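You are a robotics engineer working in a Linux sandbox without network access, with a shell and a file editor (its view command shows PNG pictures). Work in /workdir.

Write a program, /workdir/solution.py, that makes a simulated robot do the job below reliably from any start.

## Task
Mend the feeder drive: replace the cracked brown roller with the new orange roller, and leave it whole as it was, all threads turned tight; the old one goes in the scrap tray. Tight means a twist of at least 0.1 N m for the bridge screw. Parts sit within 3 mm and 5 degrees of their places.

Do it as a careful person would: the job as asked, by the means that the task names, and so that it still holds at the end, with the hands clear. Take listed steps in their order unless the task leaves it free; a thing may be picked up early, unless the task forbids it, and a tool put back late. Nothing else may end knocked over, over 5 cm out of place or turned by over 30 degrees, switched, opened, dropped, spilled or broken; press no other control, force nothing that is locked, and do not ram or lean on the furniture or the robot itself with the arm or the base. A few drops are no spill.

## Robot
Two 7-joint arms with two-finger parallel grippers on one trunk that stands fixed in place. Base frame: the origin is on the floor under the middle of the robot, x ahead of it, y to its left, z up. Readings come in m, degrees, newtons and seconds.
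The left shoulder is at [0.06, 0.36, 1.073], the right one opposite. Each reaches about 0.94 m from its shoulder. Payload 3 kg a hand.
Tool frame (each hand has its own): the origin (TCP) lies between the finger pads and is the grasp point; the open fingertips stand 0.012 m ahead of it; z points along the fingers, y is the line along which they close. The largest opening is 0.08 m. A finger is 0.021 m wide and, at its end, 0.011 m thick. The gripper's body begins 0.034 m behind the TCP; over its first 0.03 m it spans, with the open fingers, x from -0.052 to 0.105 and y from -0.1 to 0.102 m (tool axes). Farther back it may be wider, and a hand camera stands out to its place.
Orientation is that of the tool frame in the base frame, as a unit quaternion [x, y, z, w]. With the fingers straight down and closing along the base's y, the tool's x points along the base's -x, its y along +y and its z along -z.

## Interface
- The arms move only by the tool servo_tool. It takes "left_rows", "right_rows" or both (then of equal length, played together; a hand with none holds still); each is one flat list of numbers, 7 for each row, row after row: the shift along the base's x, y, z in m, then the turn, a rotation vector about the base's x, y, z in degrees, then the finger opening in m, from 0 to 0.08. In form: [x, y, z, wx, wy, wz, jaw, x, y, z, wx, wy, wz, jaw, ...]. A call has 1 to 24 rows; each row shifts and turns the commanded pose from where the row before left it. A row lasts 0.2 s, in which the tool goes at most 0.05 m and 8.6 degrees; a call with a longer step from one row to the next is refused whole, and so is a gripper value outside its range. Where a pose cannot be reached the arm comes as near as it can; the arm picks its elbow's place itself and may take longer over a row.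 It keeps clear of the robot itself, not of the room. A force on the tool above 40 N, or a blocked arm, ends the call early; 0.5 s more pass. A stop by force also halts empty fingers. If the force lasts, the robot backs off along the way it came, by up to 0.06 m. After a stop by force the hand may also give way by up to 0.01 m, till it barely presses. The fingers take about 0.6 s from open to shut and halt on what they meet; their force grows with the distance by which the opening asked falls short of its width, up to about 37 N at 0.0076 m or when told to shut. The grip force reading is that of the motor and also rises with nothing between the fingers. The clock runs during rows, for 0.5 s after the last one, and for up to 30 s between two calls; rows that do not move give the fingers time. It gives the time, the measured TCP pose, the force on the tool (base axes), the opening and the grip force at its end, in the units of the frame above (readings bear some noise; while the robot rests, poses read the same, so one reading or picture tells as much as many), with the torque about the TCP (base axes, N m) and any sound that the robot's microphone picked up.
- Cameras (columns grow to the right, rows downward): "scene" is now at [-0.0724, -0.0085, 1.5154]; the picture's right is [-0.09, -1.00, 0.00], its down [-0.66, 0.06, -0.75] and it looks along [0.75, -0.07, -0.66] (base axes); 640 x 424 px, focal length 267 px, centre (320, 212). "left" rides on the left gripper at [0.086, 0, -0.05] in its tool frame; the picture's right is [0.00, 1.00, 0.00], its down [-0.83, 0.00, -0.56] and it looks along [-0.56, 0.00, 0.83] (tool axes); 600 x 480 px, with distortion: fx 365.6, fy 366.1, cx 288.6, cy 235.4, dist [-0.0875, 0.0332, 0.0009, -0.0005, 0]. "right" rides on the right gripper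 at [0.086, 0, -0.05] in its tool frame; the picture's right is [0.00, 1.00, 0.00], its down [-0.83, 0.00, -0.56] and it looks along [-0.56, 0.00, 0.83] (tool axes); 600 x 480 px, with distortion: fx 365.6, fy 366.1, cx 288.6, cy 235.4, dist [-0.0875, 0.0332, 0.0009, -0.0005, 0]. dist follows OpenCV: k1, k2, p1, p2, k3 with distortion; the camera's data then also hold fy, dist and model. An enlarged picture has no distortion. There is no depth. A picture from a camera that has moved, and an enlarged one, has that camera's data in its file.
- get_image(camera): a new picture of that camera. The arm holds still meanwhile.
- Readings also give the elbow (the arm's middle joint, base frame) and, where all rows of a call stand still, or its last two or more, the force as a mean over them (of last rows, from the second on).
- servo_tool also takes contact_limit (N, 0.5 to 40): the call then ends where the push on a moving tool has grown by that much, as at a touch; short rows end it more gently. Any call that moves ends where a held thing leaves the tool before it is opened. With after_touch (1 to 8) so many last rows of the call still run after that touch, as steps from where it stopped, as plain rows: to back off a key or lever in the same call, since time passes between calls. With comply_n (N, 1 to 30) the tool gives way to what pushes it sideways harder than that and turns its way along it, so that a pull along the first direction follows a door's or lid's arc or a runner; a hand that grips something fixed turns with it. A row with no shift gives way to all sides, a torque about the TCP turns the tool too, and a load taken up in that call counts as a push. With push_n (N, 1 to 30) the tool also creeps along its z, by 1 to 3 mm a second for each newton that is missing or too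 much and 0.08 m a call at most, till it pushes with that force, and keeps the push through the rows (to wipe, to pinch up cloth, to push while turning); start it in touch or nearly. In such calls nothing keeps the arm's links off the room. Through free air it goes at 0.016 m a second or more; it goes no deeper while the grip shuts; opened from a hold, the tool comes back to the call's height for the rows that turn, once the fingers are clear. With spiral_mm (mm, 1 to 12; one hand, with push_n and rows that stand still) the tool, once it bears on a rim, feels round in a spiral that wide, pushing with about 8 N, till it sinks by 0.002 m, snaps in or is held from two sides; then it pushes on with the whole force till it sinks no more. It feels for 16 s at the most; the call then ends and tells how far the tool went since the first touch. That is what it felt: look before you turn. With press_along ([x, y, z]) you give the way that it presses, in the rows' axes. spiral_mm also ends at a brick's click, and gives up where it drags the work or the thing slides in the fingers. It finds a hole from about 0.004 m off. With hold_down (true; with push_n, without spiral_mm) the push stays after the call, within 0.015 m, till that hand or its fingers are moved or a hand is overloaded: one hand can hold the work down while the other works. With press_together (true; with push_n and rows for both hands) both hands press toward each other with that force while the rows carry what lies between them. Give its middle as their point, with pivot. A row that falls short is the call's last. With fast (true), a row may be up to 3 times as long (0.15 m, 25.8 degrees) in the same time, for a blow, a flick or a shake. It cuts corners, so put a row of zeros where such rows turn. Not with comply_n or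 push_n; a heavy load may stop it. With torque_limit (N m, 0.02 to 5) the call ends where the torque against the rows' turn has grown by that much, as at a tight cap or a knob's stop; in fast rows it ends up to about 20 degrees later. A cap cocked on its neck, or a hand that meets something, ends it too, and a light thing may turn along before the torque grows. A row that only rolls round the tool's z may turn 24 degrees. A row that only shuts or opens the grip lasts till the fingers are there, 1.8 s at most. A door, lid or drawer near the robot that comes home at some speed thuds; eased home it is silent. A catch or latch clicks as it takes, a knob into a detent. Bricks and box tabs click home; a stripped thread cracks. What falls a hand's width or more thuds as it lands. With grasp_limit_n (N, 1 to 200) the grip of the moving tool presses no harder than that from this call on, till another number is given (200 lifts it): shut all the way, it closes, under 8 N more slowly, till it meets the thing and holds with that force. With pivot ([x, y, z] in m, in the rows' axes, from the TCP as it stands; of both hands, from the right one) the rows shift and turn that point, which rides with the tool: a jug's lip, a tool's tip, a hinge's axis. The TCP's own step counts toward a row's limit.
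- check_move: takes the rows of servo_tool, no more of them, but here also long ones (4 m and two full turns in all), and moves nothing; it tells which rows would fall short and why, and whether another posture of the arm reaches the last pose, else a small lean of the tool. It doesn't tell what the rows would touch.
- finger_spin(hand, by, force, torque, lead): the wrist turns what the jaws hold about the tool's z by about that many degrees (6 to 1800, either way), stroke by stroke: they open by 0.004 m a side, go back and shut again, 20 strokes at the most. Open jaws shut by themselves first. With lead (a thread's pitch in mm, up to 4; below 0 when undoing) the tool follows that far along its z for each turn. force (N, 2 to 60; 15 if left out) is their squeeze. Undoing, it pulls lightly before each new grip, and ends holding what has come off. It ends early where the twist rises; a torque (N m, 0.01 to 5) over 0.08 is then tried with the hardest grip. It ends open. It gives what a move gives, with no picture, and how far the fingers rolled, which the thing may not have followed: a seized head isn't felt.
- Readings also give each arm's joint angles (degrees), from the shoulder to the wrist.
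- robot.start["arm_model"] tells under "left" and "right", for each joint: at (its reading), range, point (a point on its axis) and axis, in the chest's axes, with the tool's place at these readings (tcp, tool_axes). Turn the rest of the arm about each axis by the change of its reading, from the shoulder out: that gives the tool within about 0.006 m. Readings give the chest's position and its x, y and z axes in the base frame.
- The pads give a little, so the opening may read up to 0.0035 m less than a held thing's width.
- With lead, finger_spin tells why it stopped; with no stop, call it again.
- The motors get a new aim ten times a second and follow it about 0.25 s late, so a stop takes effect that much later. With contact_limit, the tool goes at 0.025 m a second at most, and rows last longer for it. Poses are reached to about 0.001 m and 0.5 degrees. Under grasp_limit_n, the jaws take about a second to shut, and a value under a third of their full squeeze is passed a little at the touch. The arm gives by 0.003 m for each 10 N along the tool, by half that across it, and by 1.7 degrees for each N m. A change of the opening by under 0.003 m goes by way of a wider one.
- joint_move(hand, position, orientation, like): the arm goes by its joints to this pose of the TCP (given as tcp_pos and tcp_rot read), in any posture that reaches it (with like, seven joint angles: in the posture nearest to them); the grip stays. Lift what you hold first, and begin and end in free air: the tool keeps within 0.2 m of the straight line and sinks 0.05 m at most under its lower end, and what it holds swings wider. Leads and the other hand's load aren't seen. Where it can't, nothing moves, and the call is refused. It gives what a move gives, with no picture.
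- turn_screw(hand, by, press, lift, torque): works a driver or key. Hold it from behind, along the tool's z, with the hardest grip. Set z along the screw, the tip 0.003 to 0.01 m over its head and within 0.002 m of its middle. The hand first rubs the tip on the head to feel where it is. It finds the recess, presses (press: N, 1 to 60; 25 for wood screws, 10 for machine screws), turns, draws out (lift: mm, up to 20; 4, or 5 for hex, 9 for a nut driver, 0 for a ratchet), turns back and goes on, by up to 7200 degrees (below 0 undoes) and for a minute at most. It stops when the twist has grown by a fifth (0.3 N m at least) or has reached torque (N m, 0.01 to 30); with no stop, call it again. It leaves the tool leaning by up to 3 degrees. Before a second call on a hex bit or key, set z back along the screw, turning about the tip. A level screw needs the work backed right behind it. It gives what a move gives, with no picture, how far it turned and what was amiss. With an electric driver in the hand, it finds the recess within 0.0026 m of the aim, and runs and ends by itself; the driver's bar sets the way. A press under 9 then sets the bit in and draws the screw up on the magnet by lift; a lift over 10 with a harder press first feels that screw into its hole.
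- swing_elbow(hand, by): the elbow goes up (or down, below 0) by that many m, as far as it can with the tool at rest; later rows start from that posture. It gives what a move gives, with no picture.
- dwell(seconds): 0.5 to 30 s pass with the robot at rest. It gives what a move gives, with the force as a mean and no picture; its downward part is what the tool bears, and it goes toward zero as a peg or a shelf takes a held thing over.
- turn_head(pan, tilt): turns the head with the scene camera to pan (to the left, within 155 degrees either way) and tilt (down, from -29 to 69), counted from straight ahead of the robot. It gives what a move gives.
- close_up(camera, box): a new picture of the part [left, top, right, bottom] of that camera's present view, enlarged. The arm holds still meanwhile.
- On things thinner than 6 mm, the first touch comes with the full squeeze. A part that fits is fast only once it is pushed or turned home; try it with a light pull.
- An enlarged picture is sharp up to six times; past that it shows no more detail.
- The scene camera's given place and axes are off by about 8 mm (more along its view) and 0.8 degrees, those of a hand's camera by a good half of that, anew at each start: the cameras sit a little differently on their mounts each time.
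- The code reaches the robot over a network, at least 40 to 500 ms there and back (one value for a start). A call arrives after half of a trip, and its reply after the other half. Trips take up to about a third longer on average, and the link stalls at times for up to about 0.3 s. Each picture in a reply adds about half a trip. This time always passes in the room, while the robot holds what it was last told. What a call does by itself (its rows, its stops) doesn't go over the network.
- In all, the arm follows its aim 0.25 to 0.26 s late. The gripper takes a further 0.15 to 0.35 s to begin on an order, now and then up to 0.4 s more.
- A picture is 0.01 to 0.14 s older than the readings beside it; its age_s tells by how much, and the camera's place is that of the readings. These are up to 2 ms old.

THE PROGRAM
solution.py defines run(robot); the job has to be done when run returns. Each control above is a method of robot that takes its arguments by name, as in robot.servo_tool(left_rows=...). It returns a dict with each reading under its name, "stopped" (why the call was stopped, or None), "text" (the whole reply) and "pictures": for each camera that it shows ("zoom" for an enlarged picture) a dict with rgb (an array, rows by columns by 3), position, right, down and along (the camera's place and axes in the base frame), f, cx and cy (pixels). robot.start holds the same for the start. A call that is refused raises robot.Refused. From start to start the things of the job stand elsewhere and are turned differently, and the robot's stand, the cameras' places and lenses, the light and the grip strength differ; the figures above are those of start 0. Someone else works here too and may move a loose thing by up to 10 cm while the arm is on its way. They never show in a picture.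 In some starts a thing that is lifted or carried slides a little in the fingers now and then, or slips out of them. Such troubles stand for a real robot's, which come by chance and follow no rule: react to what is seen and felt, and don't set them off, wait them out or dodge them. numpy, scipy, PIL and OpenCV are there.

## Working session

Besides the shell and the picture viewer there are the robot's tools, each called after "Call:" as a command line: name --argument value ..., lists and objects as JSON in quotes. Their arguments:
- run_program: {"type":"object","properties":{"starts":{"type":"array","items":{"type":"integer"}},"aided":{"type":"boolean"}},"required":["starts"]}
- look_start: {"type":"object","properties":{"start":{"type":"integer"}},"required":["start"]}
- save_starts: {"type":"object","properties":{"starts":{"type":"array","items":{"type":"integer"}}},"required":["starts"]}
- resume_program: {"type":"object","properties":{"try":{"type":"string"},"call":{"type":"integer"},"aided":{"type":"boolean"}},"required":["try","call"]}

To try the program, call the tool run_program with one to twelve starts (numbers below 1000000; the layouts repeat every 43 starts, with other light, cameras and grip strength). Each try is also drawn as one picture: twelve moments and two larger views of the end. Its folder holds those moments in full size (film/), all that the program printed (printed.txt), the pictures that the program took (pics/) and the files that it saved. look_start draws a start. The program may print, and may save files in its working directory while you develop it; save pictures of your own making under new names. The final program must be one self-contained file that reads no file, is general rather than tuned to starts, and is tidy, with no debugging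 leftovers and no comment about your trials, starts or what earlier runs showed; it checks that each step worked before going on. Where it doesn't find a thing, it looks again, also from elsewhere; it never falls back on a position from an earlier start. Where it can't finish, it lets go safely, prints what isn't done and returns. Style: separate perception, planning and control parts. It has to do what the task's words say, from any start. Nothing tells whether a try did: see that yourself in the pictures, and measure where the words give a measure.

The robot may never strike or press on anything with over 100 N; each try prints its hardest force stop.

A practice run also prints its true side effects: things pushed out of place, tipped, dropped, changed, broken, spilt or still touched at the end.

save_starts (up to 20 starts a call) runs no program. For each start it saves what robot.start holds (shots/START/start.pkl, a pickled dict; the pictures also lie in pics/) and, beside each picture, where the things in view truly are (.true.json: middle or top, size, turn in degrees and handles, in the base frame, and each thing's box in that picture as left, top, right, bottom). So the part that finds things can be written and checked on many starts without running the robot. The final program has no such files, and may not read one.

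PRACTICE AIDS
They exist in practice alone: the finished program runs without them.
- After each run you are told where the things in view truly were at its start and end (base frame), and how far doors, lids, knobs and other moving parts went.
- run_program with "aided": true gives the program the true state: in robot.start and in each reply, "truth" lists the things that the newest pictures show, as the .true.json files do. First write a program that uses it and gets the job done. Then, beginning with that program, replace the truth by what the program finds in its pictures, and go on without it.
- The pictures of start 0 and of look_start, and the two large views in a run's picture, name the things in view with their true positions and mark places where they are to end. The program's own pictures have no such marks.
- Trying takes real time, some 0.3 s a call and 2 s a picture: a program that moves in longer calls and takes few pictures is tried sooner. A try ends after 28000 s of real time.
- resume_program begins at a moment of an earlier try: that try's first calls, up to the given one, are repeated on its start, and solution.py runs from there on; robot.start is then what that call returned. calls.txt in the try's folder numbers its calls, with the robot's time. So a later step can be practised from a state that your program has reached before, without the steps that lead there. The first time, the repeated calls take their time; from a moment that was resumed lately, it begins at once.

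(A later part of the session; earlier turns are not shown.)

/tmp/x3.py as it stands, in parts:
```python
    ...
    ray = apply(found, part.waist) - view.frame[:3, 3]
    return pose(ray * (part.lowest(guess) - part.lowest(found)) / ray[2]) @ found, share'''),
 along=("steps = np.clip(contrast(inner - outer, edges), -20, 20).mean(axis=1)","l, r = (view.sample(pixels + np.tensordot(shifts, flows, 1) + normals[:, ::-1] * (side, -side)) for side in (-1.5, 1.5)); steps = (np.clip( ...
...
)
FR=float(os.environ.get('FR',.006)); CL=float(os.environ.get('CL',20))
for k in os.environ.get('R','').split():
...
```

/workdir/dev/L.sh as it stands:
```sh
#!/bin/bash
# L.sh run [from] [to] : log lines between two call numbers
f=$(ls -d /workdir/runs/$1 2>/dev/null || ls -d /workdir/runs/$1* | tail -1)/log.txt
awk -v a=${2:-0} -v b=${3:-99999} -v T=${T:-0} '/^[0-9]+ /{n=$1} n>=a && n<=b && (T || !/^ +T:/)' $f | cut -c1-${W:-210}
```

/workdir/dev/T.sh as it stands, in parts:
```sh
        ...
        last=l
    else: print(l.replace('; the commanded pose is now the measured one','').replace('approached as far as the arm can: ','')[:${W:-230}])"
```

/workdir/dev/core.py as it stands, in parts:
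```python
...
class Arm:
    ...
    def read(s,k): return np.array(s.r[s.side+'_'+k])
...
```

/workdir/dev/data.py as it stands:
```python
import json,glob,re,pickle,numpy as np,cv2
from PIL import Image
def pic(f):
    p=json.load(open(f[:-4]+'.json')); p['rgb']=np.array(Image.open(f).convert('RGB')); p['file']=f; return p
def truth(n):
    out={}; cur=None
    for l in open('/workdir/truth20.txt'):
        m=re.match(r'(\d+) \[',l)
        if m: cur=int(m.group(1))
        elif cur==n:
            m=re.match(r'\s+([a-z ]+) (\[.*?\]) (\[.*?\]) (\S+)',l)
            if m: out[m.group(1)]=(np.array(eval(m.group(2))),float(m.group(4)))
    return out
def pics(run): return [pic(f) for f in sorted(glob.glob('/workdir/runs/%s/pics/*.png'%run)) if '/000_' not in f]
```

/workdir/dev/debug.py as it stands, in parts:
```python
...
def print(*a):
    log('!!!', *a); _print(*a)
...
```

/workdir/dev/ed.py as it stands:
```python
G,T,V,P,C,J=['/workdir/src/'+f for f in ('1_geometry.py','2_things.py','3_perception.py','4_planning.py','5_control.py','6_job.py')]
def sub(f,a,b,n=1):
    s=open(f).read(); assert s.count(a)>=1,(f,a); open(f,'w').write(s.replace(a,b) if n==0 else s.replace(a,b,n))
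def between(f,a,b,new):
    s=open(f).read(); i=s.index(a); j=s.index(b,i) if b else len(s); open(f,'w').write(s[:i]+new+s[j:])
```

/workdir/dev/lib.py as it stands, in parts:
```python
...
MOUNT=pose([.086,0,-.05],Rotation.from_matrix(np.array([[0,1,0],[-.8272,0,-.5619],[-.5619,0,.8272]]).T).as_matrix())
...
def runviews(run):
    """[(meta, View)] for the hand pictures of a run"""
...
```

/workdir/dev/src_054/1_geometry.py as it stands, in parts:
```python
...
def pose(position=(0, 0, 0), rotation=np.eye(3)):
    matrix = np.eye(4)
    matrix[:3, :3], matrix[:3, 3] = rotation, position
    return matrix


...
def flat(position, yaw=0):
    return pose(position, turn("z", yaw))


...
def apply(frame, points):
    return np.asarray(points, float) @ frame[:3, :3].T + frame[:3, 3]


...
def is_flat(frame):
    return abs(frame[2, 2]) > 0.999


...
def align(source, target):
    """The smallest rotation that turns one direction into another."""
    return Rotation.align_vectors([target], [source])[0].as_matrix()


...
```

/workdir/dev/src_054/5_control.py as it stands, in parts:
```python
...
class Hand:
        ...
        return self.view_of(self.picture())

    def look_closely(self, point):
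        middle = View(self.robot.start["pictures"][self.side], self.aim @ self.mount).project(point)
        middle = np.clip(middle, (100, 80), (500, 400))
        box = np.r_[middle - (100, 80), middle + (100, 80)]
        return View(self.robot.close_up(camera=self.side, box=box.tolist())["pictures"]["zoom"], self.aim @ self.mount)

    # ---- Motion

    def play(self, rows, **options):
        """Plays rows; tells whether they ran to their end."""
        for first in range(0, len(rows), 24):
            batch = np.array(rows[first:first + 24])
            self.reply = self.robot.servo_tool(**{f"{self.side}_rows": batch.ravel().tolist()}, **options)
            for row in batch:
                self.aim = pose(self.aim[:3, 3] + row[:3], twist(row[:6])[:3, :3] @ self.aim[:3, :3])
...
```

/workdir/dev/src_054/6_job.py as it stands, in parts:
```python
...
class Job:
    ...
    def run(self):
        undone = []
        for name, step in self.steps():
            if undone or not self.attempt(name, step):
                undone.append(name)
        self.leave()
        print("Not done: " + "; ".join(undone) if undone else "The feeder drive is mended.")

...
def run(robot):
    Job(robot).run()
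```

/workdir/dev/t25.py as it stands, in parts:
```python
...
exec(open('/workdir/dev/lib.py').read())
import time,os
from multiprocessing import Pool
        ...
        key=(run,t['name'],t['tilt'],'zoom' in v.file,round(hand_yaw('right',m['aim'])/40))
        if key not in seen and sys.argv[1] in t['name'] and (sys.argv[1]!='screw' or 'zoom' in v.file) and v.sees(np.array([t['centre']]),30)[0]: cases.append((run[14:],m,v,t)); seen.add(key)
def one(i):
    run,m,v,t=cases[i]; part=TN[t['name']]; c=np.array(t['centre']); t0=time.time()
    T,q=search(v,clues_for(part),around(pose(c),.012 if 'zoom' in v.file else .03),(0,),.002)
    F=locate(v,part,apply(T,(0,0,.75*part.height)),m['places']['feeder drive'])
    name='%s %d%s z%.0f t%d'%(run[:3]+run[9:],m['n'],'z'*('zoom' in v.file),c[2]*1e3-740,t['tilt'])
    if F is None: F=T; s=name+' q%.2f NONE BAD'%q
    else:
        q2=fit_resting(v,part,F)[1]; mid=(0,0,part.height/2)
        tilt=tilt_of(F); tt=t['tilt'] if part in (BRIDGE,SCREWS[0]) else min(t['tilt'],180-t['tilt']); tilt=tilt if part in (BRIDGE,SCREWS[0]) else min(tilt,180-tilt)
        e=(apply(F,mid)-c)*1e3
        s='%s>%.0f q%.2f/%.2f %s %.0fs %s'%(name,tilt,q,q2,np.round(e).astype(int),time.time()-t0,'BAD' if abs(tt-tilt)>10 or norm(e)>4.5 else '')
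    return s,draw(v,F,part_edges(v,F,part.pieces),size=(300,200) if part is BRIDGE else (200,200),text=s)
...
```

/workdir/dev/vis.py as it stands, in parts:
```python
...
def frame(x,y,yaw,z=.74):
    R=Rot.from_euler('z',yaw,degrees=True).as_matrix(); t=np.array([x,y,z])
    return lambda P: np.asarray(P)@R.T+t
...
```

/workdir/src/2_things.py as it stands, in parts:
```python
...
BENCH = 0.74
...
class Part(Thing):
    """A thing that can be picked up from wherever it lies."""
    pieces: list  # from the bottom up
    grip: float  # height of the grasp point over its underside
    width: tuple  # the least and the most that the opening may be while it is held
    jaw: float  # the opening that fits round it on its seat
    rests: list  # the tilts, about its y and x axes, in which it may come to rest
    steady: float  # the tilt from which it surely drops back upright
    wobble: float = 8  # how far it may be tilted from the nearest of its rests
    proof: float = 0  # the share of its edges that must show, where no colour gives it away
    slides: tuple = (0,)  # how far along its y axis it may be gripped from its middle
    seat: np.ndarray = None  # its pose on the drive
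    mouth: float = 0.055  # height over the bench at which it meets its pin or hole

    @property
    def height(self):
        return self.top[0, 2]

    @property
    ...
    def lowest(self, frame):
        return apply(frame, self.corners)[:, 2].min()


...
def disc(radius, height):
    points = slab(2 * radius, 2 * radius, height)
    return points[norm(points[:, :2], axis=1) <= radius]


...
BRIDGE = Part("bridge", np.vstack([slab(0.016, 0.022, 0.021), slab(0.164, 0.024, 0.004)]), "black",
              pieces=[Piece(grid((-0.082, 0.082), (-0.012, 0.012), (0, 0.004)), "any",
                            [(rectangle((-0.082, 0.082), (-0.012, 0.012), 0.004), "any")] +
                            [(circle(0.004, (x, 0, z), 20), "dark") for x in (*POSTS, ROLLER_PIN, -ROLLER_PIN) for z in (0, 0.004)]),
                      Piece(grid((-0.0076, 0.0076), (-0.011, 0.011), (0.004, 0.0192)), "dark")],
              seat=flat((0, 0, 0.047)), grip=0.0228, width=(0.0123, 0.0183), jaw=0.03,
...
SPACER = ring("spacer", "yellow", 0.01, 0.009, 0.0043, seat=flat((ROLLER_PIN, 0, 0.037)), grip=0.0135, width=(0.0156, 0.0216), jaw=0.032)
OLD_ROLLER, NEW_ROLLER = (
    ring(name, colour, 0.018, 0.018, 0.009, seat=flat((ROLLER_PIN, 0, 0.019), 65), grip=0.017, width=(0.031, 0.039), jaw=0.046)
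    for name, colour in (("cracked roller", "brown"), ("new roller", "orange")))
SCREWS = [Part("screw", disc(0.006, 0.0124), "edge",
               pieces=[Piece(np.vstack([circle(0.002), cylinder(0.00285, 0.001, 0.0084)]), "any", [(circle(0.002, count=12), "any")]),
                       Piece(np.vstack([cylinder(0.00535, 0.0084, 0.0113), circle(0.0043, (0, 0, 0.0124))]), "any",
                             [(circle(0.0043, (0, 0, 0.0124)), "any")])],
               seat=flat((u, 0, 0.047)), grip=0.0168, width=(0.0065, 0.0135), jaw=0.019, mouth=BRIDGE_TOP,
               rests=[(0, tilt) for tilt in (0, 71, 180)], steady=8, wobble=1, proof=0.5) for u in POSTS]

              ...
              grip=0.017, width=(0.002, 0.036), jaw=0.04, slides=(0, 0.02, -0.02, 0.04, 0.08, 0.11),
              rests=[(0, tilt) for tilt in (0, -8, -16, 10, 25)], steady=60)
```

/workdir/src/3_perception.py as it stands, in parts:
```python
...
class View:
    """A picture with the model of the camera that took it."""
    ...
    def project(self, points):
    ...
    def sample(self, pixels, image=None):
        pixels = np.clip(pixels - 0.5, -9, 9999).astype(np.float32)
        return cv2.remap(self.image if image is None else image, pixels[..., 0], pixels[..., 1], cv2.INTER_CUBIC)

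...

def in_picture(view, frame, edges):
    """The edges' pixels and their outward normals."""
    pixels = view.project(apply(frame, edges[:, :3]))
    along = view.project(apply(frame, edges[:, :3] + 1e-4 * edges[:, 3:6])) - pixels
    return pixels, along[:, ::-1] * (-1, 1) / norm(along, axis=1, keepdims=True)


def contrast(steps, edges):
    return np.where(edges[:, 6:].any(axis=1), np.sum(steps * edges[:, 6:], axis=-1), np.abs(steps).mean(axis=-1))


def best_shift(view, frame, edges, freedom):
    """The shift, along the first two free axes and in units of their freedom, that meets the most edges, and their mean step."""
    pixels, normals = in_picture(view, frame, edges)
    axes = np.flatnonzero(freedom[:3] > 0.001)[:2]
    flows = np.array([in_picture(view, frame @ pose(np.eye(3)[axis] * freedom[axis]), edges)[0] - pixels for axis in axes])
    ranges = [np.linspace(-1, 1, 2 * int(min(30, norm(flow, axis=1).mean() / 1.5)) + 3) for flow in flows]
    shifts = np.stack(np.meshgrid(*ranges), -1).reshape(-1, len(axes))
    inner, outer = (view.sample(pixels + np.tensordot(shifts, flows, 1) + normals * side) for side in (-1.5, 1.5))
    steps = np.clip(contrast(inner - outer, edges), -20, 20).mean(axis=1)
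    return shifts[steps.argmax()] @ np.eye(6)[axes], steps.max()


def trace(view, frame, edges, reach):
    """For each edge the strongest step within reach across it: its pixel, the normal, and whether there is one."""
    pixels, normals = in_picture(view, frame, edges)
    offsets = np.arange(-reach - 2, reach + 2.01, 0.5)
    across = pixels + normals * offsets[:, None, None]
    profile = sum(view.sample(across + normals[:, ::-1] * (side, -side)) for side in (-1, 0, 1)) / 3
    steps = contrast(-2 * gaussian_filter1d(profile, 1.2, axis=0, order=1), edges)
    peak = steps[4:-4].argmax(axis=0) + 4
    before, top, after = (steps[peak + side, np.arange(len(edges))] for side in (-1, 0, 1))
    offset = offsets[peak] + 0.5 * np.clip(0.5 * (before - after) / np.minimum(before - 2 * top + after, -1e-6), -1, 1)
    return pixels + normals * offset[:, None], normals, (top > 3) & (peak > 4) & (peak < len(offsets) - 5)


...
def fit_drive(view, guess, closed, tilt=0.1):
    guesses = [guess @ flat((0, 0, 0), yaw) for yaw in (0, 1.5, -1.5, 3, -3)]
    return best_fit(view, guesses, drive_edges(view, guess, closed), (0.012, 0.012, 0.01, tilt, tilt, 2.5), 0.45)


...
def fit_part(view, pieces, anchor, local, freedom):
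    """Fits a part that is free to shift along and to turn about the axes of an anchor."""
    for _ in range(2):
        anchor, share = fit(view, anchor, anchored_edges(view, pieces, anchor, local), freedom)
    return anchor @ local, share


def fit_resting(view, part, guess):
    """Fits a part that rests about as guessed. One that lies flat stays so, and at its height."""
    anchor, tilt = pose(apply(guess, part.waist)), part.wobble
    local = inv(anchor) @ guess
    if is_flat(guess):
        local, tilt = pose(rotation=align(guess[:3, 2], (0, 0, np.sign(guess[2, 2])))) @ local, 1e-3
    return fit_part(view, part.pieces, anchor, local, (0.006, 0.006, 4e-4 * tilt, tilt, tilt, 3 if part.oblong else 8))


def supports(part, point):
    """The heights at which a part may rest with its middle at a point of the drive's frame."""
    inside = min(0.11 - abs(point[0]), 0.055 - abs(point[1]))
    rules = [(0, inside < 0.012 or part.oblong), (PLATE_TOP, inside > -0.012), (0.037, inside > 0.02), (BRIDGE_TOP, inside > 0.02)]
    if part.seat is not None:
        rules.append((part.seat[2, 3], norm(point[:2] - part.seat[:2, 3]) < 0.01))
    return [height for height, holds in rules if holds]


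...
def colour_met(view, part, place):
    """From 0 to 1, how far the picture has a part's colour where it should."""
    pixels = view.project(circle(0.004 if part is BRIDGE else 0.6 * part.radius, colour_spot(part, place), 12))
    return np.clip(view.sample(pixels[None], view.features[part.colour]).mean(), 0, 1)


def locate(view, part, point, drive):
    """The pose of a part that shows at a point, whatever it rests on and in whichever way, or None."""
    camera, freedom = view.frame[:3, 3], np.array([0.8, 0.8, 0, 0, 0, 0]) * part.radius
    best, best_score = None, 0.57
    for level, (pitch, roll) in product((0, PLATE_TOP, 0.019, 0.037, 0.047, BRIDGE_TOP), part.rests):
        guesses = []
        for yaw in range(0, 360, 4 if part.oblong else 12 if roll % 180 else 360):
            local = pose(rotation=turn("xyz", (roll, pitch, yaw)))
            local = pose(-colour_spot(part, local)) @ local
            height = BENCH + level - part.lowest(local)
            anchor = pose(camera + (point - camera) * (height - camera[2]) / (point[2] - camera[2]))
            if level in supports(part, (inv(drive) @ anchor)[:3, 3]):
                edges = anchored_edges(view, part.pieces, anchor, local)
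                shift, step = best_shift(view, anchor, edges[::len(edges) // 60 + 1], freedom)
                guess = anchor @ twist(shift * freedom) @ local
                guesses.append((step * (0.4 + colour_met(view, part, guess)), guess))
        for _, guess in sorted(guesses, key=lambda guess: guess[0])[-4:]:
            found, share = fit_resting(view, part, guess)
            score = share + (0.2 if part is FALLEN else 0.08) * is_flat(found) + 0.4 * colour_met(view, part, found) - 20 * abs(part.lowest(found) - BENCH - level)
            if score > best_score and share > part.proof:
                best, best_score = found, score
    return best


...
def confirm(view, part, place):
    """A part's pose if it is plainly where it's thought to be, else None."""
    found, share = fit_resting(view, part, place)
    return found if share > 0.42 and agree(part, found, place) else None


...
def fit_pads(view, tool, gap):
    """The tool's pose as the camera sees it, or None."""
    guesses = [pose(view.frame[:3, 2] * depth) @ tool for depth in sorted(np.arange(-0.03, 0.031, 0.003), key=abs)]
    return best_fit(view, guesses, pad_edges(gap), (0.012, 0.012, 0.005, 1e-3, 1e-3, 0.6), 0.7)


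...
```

```bash
cd /workdir; python3 - <<'E'
s=open('/tmp/x3.py').read()
s=s.replace("@ found, share'''","@ found, share - PEN * abs(part.lowest(guess) - part.lowest(found))'''").replace("FR=float","PEN=float(os.environ.get('PEN',15)); FR=float")
open('/tmp/x3.py','w').write(s)
E
CL=10 R="along2 slide nocol nocol2" GAIN=0 SC=4 X=/tmp/x3.py OMP_NUM_THREADS=1 python3 dev/t43.py; CL=6 R="along2 slide nocol nocol2 full" GAIN=0 SC=5 X=/tmp/x3.py OMP_NUM_THREADS=1 python3 dev/t43.py; FR=0.002 CL=10 R="along2 slide nocol nocol2 full" GAIN=0 SC=5 X=/tmp/x3.py OMP_NUM_THREADS=1 python3 dev/t43.py
```

```text
pos 115 right 105 pct [0.16 0.32 0.49 0.58 0.68] wrong [0.12 0.21 0.26 0.3  0.3  0.3  0.33 0.34 0.39 0.46] neg top [0.31 0.32 0.33 0.36 0.42 0.42 0.44 0.45] t 1.3
pos 115 right 106 pct [0.2  0.32 0.39 0.62 0.7 ] wrong [0.09 0.16 0.24 0.32 0.32 0.32 0.33 0.39 0.44] neg top [0.28 0.28 0.3  0.3  0.32 0.41 0.46 0.47] t 2.3
pos 115 right 107 pct [0.24 0.42 0.51 0.62 0.7 ] wrong [0.18 0.28 0.3  0.31 0.32 0.35 0.35 0.38] neg top [0.27 0.27 0.27 0.29 0.32 0.33 0.38 0.4 ] t 1.7
```

View /workdir/m.png

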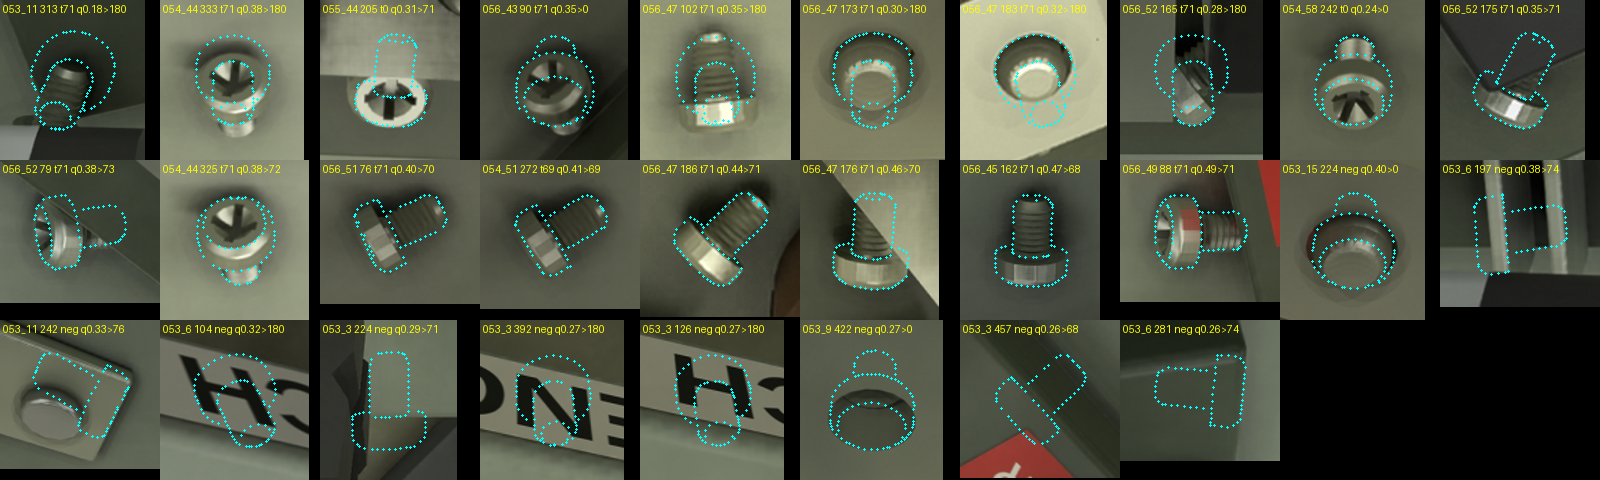

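```bash
cd /workdir; cat > dev/t47.py <<'E'
# regression: drive fits, pad fits and confirms on saved views
exec(open('/workdir/dev/lib.py').read())
import os
from multiprocessing import Pool
if os.environ.get('OLD'):
    for f in sorted(glob.glob(os.environ['OLD']+'/[1-4]_*.py')): exec(compile(open(f).read(),f,'exec'))
TN={'steel bridge':BRIDGE,'brass spacer':SPACER,'cracked brown roller':OLD_ROLLER,'new orange roller':NEW_ROLLER,'bridge screw':SCREWS[0]}
def one(run):
    out=[]; rng=np.random.default_rng(0)
    for side in ('left','right'):
        v=View(data.pic(f'/workdir/runs/{run}/pics/000_{side}.png'),MOUNT@pose(rng.normal(0,.001,3))); out.append(('pads',fit_pads(v,np.eye(4),.08) is not None,0))
    if '55' in run[4:]: return out
    for m,v in runviews(run):
        T={t['name']:t for t in m['truth'] or []}
        if 'sight_drive' in m['who'] and 'feeder drive base' in T and m['n']%2:
            t=T['feeder drive base']; g=flat((*t['centre'][:2],BENCH),t['yaw']); F=fit_drive(v,g@flat(rng.normal(0,.003,3)*(1,1,.3),rng.normal(0,1)),'bridge' in m['stack'])
            out.append(('drive',F is not None,0 if F is None else norm((F-g)[:2,3])))
        if 'find.measure' in m['who']:
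            for t in m['truth'] or []:
                p=TN.get(t['name'])
                if p and t['tilt']<1 and t['centre'][2]<.752 and norm(np.array(t['centre'][:2])-m['aim'][:2,3])<.012 and (p is SCREWS[0])==('zoom' in v.file):
                    if p is SCREWS[0] and not os.environ.get('OLD'):
                        k=5e3/(v.focal[0]/norm(t['centre']-v.frame[:3,3])); v.image=cv2.resize(v.image,None,fx=k,fy=k,interpolation=cv2.INTER_AREA); kk=np.array(v.image.shape[1::-1])/v.size
                        v.size=np.array(v.image.shape[1::-1]); v.focal=v.focal*kk; v.centre=v.centre*kk; v.clear=np.ones(v.image.shape[:2],np.uint8)
                    g=flat((*t['centre'][:2],BENCH),t['yaw']); F=confirm(v,p,g@flat(rng.normal(0,.001,3)*(1,1,0),rng.normal(0,1)))
                    out.append((p.name,F is not None,0 if F is None else norm((F-g)[:2,3])))
    return out
runs=[r.split('/')[-1] for r in sorted(glob.glob('/workdir/runs/05[234]_*'))]
with Pool() as p: R=sum(p.map(one,runs),[])
for k in sorted(set(r[0] for r in R)):
    r=[x for x in R if x[0]==k]; e=np.array([x[2] for x in r if x[1]])*1e3; print(k,len(e),'of',len(r),'rms %.2f max %.1f'%(np.sqrt(np.mean(e**2)),e.max()))
E
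cat > /tmp/p.py <<'E'
exec(open('/workdir/dev/ed.py').read())
sub(T,'''    proof: float = 0  # the share of its edges that must show, where no colour gives it away
''','''    poise: float = 0.08  # how much it counts for a pose that it lies flat
''')
sub(T,'wobble=1, proof=0.5','wobble=1, poise=0')
sub(T,'disc(0.006, 0.0124), "edge",','disc(0.006, 0.0124),')
sub(T,'(0, -8, -16, 10, 25)], steady=60)','(0, -8, -16, 10, 25)], steady=60, poise=0.2)')
sub(V,'''    inner, outer = (view.sample(pixels + np.tensordot(shifts, flows, 1) + normals * side) for side in (-1.5, 1.5))
    steps = np.clip(contrast(inner - outer, edges), -20, 20).mean(axis=1)
''','''    pixels = pixels + np.tensordot(shifts, flows, 1)
    across, along = (view.sample(pixels - 1.5 * way) - view.sample(pixels + 1.5 * way) for way in (normals, crosswise(normals)))
    steps = np.clip(contrast(across, edges) - 2 * np.abs(along).mean(axis=-1), 0, 10).mean(axis=1)
''')
sub(V,"normals[:, ::-1] * (side, -side)","side * crosswise(normals)")
sub(V,"return pixels, along[:, ::-1] * (-1, 1) / norm(along, axis=1, keepdims=True)","return pixels, crosswise(along) / norm(along, axis=1, keepdims=True)")
sub(V,'def in_picture(','''def crosswise(directions):
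    return directions[:, ::-1] * (-1, 1)


def in_picture(''')
between(V,'def fit_resting','def supports','''def fit_resting(view, part, guess, span):
    """Fits a part that rests about as guessed, within a span. It keeps to its support, and stays flat if it lies so."""
    anchor, tilt = pose(apply(guess, part.waist)), part.wobble
    local = inv(anchor) @ guess
    if is_flat(guess):
        local, tilt = pose(rotation=align(guess[:3, 2], (0, 0, np.sign(guess[2, 2])))) @ local, 1e-3
    found, share = fit_part(view, part.pieces, anchor, local, (span, span, 0.003, tilt, tilt, 3 if part.oblong else 8))
    ray, rise = apply(found, part.waist) - view.frame[:3, 3], part.lowest(guess) - part.lowest(found)
    return pose(ray * rise / ray[2]) @ found, share - 15 * abs(rise)


''')
sub(V,'''    """From 0 to 1, how far the picture has a part's colour where it should."""
''','''    """From 0 to 1, how far the picture has a part's colour where it should."""
    if not part.colour:
        return 0.28
''')
sub(V,'len(edges) // 60 + 1','len(edges) // 100 + 1')
between(V,'            found, share = fit_resting(view, part, guess)\n            score','                best, best_score = found','''            found, share = fit_resting(view, part, guess, part.radius / 3)
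            score = share + part.poise * is_flat(found) + 0.4 * colour_met(view, part, found)
            if score > best_score:
''')
sub(V,'fit_resting(view, part, place)','fit_resting(view, part, place, 0.006)')
between(C,'    def look_closely','    # ---- Motion','''    def look_closely(self, point):
        """An enlarged view of a point, at five pixels to the millimetre."""
        view = View(self.robot.start["pictures"][self.side], self.aim @ self.mount)
        half = view.size / 2 * np.clip(view.focal[0] / norm(point - view.frame[:3, 3]) / 5000, 1 / 6, 0.9)
        middle = np.clip(view.project(point), half, view.size - half)
        box = np.r_[middle - half, middle + half].tolist()
        return View(self.robot.close_up(camera=self.side, box=box)["pictures"]["zoom"], view.frame)

''')
E
python3 /tmp/p.py; OLD=dev/src_054 OMP_NUM_THREADS=1 python3 dev/t47.py; OMP_NUM_THREADS=1 python3 dev/t47.py
```

```text
bridge 17 of 17 rms 1.08 max 1.7
cracked roller 12 of 12 rms 1.04 max 1.8
drive 135 of 146 rms 1.02 max 2.4
new roller 25 of 25 rms 1.29 max 2.5
pads 48 of 48 rms 0.00 max 0.0
screw 20 of 27 rms 1.72 max 4.6
spacer 11 of 11 rms 1.33 max 2.3
bridge 17 of 17 rms 1.07 max 1.7
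cracked roller 12 of 12 rms 1.02 max 1.8
drive 135 of 146 rms 1.03 max 2.4
new roller 25 of 25 rms 1.28 max 2.6
pads 48 of 48 rms 0.00 max 0.0
screw 20 of 27 rms 1.58 max 3.5
spacer 11 of 11 rms 1.31 max 2.3
```

```bash
cd /workdir; sed -i 's/q2=fit_resting(v,part,F)\[1\]/q2=0/' dev/t25.py; sed -i 's/^import time,os/import time,os\nif os.environ.get("OLD"):\n    for f in sorted(glob.glob(os.environ["OLD"]+"\/[1-4]_*.py")): exec(compile(open(f).read(),f,"exec"))/' dev/t25.py
sed -i 's/if key not in seen and sys.argv\[1\]/if key not in seen and (t["tilt"]>2 or t["centre"][2]>.753) and sys.argv[1]/' dev/t25.py; ls runs | cut -c1-3 | uniq -c | tr '\n' ' '
for k in steel roller spacer; do echo $k; OLD=dev/src_054 OMP_NUM_THREADS=1 timeout 250 python3 dev/t25.py $k 04 054| tail -1; done
```

```text
      1 002       1 003       1 004       1 005       1 006       1 007       1 008       1 009       1 010       1 011       1 012       1 013       1 014       3 015       1 016       1 017       1 018       1 019       1 020       1 021       1 022       1 023       1 024       1 025       1 026       1 027       1 028      10 029       1 030       1 031       1 032       1 033       1 034       1 035       1 036       4 037       8 038      11 039      10 040       6 041       4 042       3 043       3 044       1 045       4 046       4 047       1 048       4 049       6 050       4 051       6 052       6 053      12 054       2 055       8 056 steel
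roller
spacerTraceback (most recent call last):
  File "/workdir/dev/t25.py", line 10, in <module>
    for m,v in runviews(run.split('/')[-1]):
               ~~~~~~~~^^^^^^^^^^^^^^^^^^^^
  File "<string>", line 25, in runviews
FileNotFoundError: [Errno 2] No such file or directory: '/workdir/runs/045_start0/meta.pkl'
Traceback (most recent call last):
  File "/workdir/dev/t25.py", line 10, in <module>
    for m,v in runviews(run.split('/')[-1]):
               ~~~~~~~~^^^^^^^^^^^^^^^^^^^^
  File "<string>", line 25, in runviews
FileNotFoundError: [Errno 2] No such file or directory: '/workdir/runs/045_start0/meta.pkl'
Traceback (most recent call last):
  File "/workdir/dev/t25.py", line 10, in <module>
    for m,v in runviews(run.split('/')[-1]):
               ~~~~~~~~^^^^^^^^^^^^^^^^^^^^
  File "<string>", line 25, in runviews
FileNotFoundError: [Errno 2] No such file or directory: '/workdir/runs/045_start0/meta.pkl'
```

```bash
cd /workdir; for k in roller spacer steel; do echo $k; OMP_NUM_THREADS=1 timeout 400 python3 dev/t25.py $k 04 054 | tail -12; done
```

```text
roller
spacer
steelTraceback (most recent call last):
  File "/workdir/dev/t25.py", line 10, in <module>
    for m,v in runviews(run.split('/')[-1]):
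               ~~~~~~~~^^^^^^^^^^^^^^^^^^^^
  File "<string>", line 25, in runviews
FileNotFoundError: [Errno 2] No such file or directory: '/workdir/runs/045_start0/meta.pkl'
Traceback (most recent call last):
  File "/workdir/dev/t25.py", line 10, in <module>
    for m,v in runviews(run.split('/')[-1]):
               ~~~~~~~~^^^^^^^^^^^^^^^^^^^^
  File "<string>", line 25, in runviews
FileNotFoundError: [Errno 2] No such file or directory: '/workdir/runs/045_start0/meta.pkl'
Traceback (most recent call last):
  File "/workdir/dev/t25.py", line 10, in <module>
    for m,v in runviews(run.split('/')[-1]):
               ~~~~~~~~^^^^^^^^^^^^^^^^^^^^
  File "<string>", line 25, in runviews
FileNotFoundError: [Errno 2] No such file or directory: '/workdir/runs/045_start0/meta.pkl'
```

```bash
cd /workdir; sed -i "s/^  for m,v in runviews(run.split/  if not os.path.exists(run+'\/meta.pkl'): continue\n  for m,v in runviews(run.split/" dev/t25.py
for k in steel roller spacer; do echo $k; OLD=dev/src_054 OMP_NUM_THREADS=1 timeout 90 python3 dev/t25.py $k 042 043 044 046 054| tail -1; OMP_NUM_THREADS=1 timeout 180 python3 dev/t25.py $k 042 043 044 046 054 | tail -12; done
```

```text
steel
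2 of 4
04410 239 z12 t90 q0.87 NONE BAD
04410 241 z12 t90>99 q0.71/0.00 [ 4 -2  2] 26s BAD
05451 557 z57 t0 q0.66 NONE BAD
05461 143 z57 t0>91 q1.25/0.00 [ 17 -14 -39] 65s BAD
4 of 4
roller
23 of 25
05444 474 z28 t0 q0.54 NONE BAD
05448 162 z112 t0>76 q0.89/0.00 [-42  41 -93] 5s BAD
05449 178 z112 t6 q0.64 NONE BAD
05450 161 z112 t8>76 q0.39/0.00 [-34  41 -93] 5s BAD
05451 188 z113 t10 q0.29 NONE BAD
05453 168 z110 t6 q0.74 NONE BAD
05456 187 z113 t0 q0.50 NONE BAD
05458 173 z112 t12 q0.82 NONE BAD
05459 166 z111 t6>85 q0.79/0.00 [-39  42 -92] 5s BAD
05461 143 z28 t0 q0.42 NONE BAD
05461 184 z112 t12 q0.88 NONE BAD
23 of 25
spacer
3 of 3
05444 474 z41 t0 q0.04 NONE BAD
05461 143 z41 t0 q0.02 NONE BAD
2 of 3
```

```bash
cd /workdir; sed -i 's/(t\["tilt"\]>2 or t\["centre"\]\[2\]>.753)/(t["tilt"]>2 or t["centre"][2]>.753) and t["centre"][2]<.8 and TN[t["name"]].name not in m["stack"] and not m["load"]/' dev/t25.py
for k in roller spacer; do echo $k; OLD=dev/src_054 OMP_NUM_THREADS=1 timeout 120 python3 dev/t25.py $k 03 04 05| tail -5; OMP_NUM_THREADS=1 timeout 180 python3 dev/t25.py $k 03 04 05 | tail -8; done
```

```text
roller
0400 144 z18 t90>90 q0.76/0.00 [16 15  0] 1s BAD
1 of 16
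0401 152 z21 t17>17 q0.75/0.00 [ 4  0 -7] 5s BAD
0401 154 z21 t17>16 q0.88/0.00 [ 1  3 -8] 10s BAD
2 of 16
spacer
0405 126 z26 t90>76 q1.00/0.00 [2 0 1] 2s BAD
1 of 18
0409 123 z51 t0>1 q0.72/0.00 [-4  1  4] 6s BAD
0409 125 z51 t0>0 q0.61/0.00 [ 0 -3  4] 5s BAD
2 of 18
```

```bash
cd /workdir; OLD=dev/src_054 OMP_NUM_THREADS=1 timeout 250 python3 dev/t25.py steel 03 04 05| tail -8; A=1 OMP_NUM_THREADS=1 timeout 320 python3 dev/t25.py steel 03 04 05 | tail -22
```

```text
0409 101 z12 t90>86 q0.92/0.00 [-3 -2  5] 16s BAD
05461 143 z57 t0>100 q1.25/0.00 [ 15 -12 -36] 31s BAD
2 of 13
0400 110 z29 t90>90 q0.77/0.00 [ 0 -1 -1] 30s 
0400 112 z29 t90>88 q0.61/0.00 [ 0 -2  2] 23s 
0402 111 z27 t0>1 q0.89/0.00 [0 0 0] 33s 
0402 113 z27 t0>1 q0.93/0.00 [0 1 0] 31s 
0404 99 z29 t90>87 q1.42/0.00 [-11  -2 -12] 41s BAD
0404 101 z29 t90>90 q1.01/0.00 [-1 -1  0] 39s 
0405 100 z23 t9>9 q1.07/0.00 [0 0 0] 16s 
0405 102 z23 t9>9 q0.95/0.00 [ 0 -1  0] 18s 
0409 99 z12 t90>90 q0.86/0.00 [-2  0  0] 17s 
0409 101 z12 t90>86 q0.92/0.00 [-3 -3  5] 34s BAD
04410 239 z12 t90 q0.87 NONE BAD
04410 241 z12 t90>99 q0.71/0.00 [ 4 -2  2] 26s BAD
05461 143 z57 t0>91 q1.25/0.00 [ 17 -14 -39] 62s BAD
5 of 13
```

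```bash
cd /workdir; cat > /tmp/p.py <<'E'
exec(open('/workdir/dev/ed.py').read())
sub(V,"    return pose(ray * rise / ray[2]) @ found, share - 15 * abs(rise)\n","    return pose(ray * rise / ray[2]) @ found if tilt <= 1 else found, share - 20 * abs(rise)\n")
sub(V,"It keeps to its support, and stays flat if it lies so.","One that rests firmly keeps its tilt and its height.")
E
python3 /tmp/p.py; for k in roller spacer; do OMP_NUM_THREADS=1 timeout 180 python3 dev/t25.py $k 03 04 05 | tail -8; done;  N=8 OMP_NUM_THREADS=1 timeout 320 python3 dev/t25.py steel 03 04 05 | tail -22
```

```text
0400 142 z18 t90>87 q0.85/0.00 [-2  2  4] 5s BAD
1 of 16
0409 125 z51 t0>0 q0.61/0.00 [ 0 -3  4] 5s BAD
1 of 18
0404 99 z29 t90>87 q1.42/0.00 [ -9  -2 -15] 41s BAD
04410 239 z12 t90 q0.87 NONE BAD
04410 241 z12 t90>99 q0.71/0.00 [ 6 -2  5] 25s BAD
05461 143 z57 t0>91 q1.25/0.00 [ 18 -14 -35] 61s BAD
4 of 13
```

View /workdir/m.png

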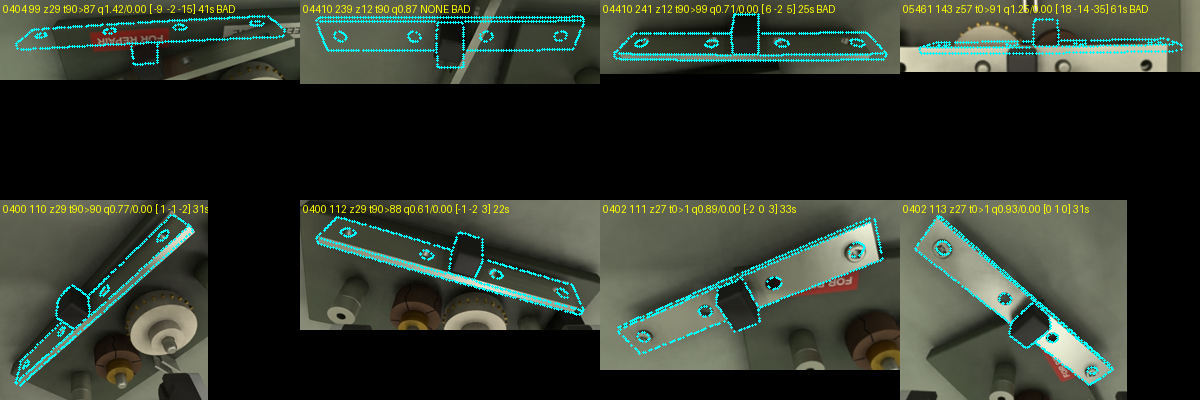

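```bash
cd /workdir; for r in runs/05[3-6]_*; do grep -B2 "can't get where\|stopped on its way" $r/log.txt | grep -v "T:\|^--" | sed "s/^/${r:5} /" | cut -c1-330 | sed 's/approached as far as the arm can: //; s/; the commanded pose is now the measured one//; s/F \[[^]]*\] Mz [-0-9.]* //'; done | grep -v "!!!" | head -40
```

```text
053_start15 325 r pick_up.find.travel t792 [724.  -47.6 817.8] y-16/6.2 g 0.0285 
053_start15 326 r pick_up.find.travel t793 [726.3 -33.5 817. ] y-24/6.6 g 0.0285 right hand out of reach, row 2 (row 2: joint 1 at its end (1 is at the shoulder); short by 0.014 m and 7.0 degrees)
053_start15 329 r recover.withdraw t797 [724.9 -35.  867.8] y-24/6.5 g 0.0285 
053_start15 330 r pick_up.find.travel t799 [726.5 -32.  867.3] y-25/7.0 g 0.0285 right hand out of reach, row 2 (row 2: joint 1 at its end (1 is at the shoulder); short by 0.012 m and 6.0 degrees)
053_start15 335 r leave.travel t807 [725.2 -33.8 918.6] y-25/6.8 g 0.0285 right hand out of reach, row 1 (row 1: joint 1 at its end (1 is at the shoulder); short by 0.023 m and 0.0 degrees)
053_start15 336 r leave.travel t808 [725.2 -33.8 918.6] y-25/6.8 g 0.0285 
053_start3       locate screw None
053_start3 527 l leads.overviews.travel t1353 [519.1 312.3 940.9] y-0/0.3 g 0.0799 left hand out of reach, row 11 (row 11: the arm would meet the other arm; short by 0.017 m and 0.0 degrees)
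054_start51 91 r take_out.undo.grip t190 [703.1  40.7 806.8] y-41/0.0 g 0.0092 
054_start51 92 r take_out.undo.roll t193 [704.5  41.6 810.5] y203/0.3 g 0.0001 stopped in row 11 (right hand): the held thing left the tool
054_start51       locate screw None
054_start51 410 l leads.overviews.travel t903 [541.9 267.3 940.3] y-0/0.2 g 0.0465 left hand out of reach, row 13 (row 13: the arm would meet the other arm; short by 0.019 m and 0.0 degrees)
055_start44 54 r move t127 [ 764.9 -439.3  836.9] y-0/48.1 g 0.0295 
055_start44 55 r travel t128 [ 767.7 -437.9  837. ] y0/53.1 g 0.0295 right hand out of reach, row 3 (row 3: joint 6 at its end (1 is at the shoulder); short by 0.001 m and 3.0 degrees)
055_start44 LEAN -56 the right hand can't get where it should
055_start55 121 r travel t299 [ 776.1 -140.9  903. ] y15/14.8 g 0.0299 right hand out of reach, row 3 (row 3: the arm is stretched; short by 0.009 m and 0.0 degrees)
055_start55 122 r travel t301 [ 776.  -141.7  934.4] y15/14.5 g 0.0299 
```

```bash
cd /workdir; python3 - <<'E'
import pickle,numpy as np
s=pickle.load(open('shots/0/start.pkl','rb'))
m=s['arm_model']['right']
for k in m: print(k,np.round(m[k],3).tolist())
E
W=150 dev/L.sh 053_start15 255 326 | grep "^[0-9]* r " | sed 's/F \[.*//' | awk '{$2="";$3="";print}' | tail -32; tail -3 runs/053_start15/calls.txt | cut -c1-300
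```

```text
257   t635 [534. -59.4 808.1] y14/0.3
258   t636 [534.2 -59.4 808.2] y15/0.2
263   t641 [534.2 -59.4 808.2] y15/0.2
264   t643 [534.4 -60.5 856. ] y15/0.2
265   t646 [ 686.3 -234.6 802.5] y60/0.3
269   t656 [ 715. -270.3 807.5] y-30/0.3
273   t667 [ 607.5 -234.4 939. ] y0/0.1
275   t671 [ 581. -100.9 809.5] y15/0.3
279   t676 [ 582.2 -189.9 805.6] y15/0.2
283   t684 [ 684.5 -315. 939.7] y90/0.4
285   t689 [ 506.1 -359.1 807.5] y15/0.3
289   t698 [ 677.7 -105.1 806. ] y-30/16.2
293   t705 [ 688.9 -147.6 819.4] y39/8.1
297   t720 [ 696.4 -146.4 832.6] y-31/32.1
301   t734 [ 701.8 -106.3 842.1] y28/32.0
306   t751 [ 451.1 -450.3 1081.7] y0/0.1
307   t752 [ 451.4 -450.5 1081.5] y0/0.1
309   t757 [ 585.4 -482.4 806.2] y15/0.1
313   t765 [ 581.5 -248.5 809. ] y15/0.1
317   t772 [ 550. -349.8 1120.7] y0/0.1
319   t777 [ 452.6 -450.3 1079.2] y0/0.1
320   t783 [ 706.4 -293.2 803.5] y105/0.4
321   t784 [ 706.4 -293.1 803.4] y105/0.4
325   t792 [724. -47.6 817.8] y-16/6.2
326   t793 [726.3 -33.5 817. ] y-24/6.6
334 806.3 s servo_tool
335 807.3 s servo_tool
336 808.2 s servo_toolTraceback (most recent call last):
  File "<stdin>", line 3, in <module>
KeyError: 'arm_model'
```

```bash
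cd /workdir; python3 - <<'E'
import pickle,numpy as np,glob
s=pickle.load(open('shots/0/start.pkl','rb')); print(list(s.keys()))
E
grep -rl "tool_axes" --include=*.txt --include=*.py --include=*.json . | head; grep -h "tool_axes" runs/00*/printed.txt | head -1 | cut -c1-2500
```

```text
['stopped', 'text', 't', 'left_tcp_pos', 'left_tcp_rot', 'left_wrist_force', 'left_moment', 'left_finger_gap', 'left_grasp_force', 'left_joint angles', 'left_elbow', 'right_tcp_pos', 'right_tcp_rot', 'right_wrist_force', 'right_moment', 'right_finger_gap', 'right_grasp_force', 'right_joint angles', 'right_elbow', 'chest position', 'chest axes', 'head pan, tilt', 'pictures']
./runs/003_start2/printed.txt
./runs/002_start2/printed.txt
./runs/030_start8/log.txt
{'left': {'at': [13.98, -2.49, 4.91, 123.44, 0.24, 59.04, 18.74], 'range': [[-164.0, 164.0], [-99.0, 99.0], [-164.0, 164.0], [6.0, 174.0], [-164.0, 164.0], [-33.0, 179.0], [-209.0, 119.0]], 'point': [[0.06, 0.36, 0.0], [0.06, 0.36, 0.0], [0.0467, 0.3633, 0.3157], [0.1246, 0.3366, 0.3193], [0.4765, 0.2167, 0.1925], [0.4765, 0.2167, 0.1925], [0.5599, 0.1884, 0.0855]], 'axis': [[0.0, 0.0, -1.0], [0.2416, 0.9704, 0.0], [0.0422, -0.0105, -0.9991], [0.3237, 0.9461, 0.0037], [-0.812, 0.2758, 0.5144], [0.3217, 0.9469, 0.0001], [-0.0001, 0.0, 1.0]], 'slides': [False, False, False, False, False, False, False], 'tcp': [0.5599, 0.1884, -0.0145], 'tool_axes': [[-1.0, 0.0003, -0.0001], [0.0003, 1.0, 0.0], [0.0001, 0.0, -1.0]]}, 'right': {'at': [5.75, -0.17, 4.28, 117.03, 0.01, 63.15, 10.04], 'range': [[-164.0, 164.0], [-99.0, 99.0], [-164.0, 164.0], [6.0, 174.0], [-164.0, 164.0], [-33.0, 179.0], [-209.0, 119.0]], 'point': [[0.06, -0.36, 0.0], [0.06, -0.36, 0.0], [0.059, -0.3601, 0.316], [0.1403, -0.3457, 0.3162], [0.5143, -0.2796, 0.2164], [0.5143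, -0.2796, 0.2164], [0.601, -0.2643, 0.1094]], 'axis': [[0.0, 0.0, 1.0], [-0.1002, 0.995, 0.0], [-0.003, -0.0003, 1.0], [-0.1742, 0.9847, -0.0002], [0.8785, 0.1553, -0.4517], [-0.1741, 0.9847, 0.0], [0.0, 0.0, -1.0]], 'slides': [False, False, False, False, False, False, False], 'tcp': [0.601, -0.2643, 0.0094], 'tool_axes': [[-1.0, 0.0003, 0.0], [0.0003, 1.0, 0.0], [0.0, 0.0, -1.0]]}}
```

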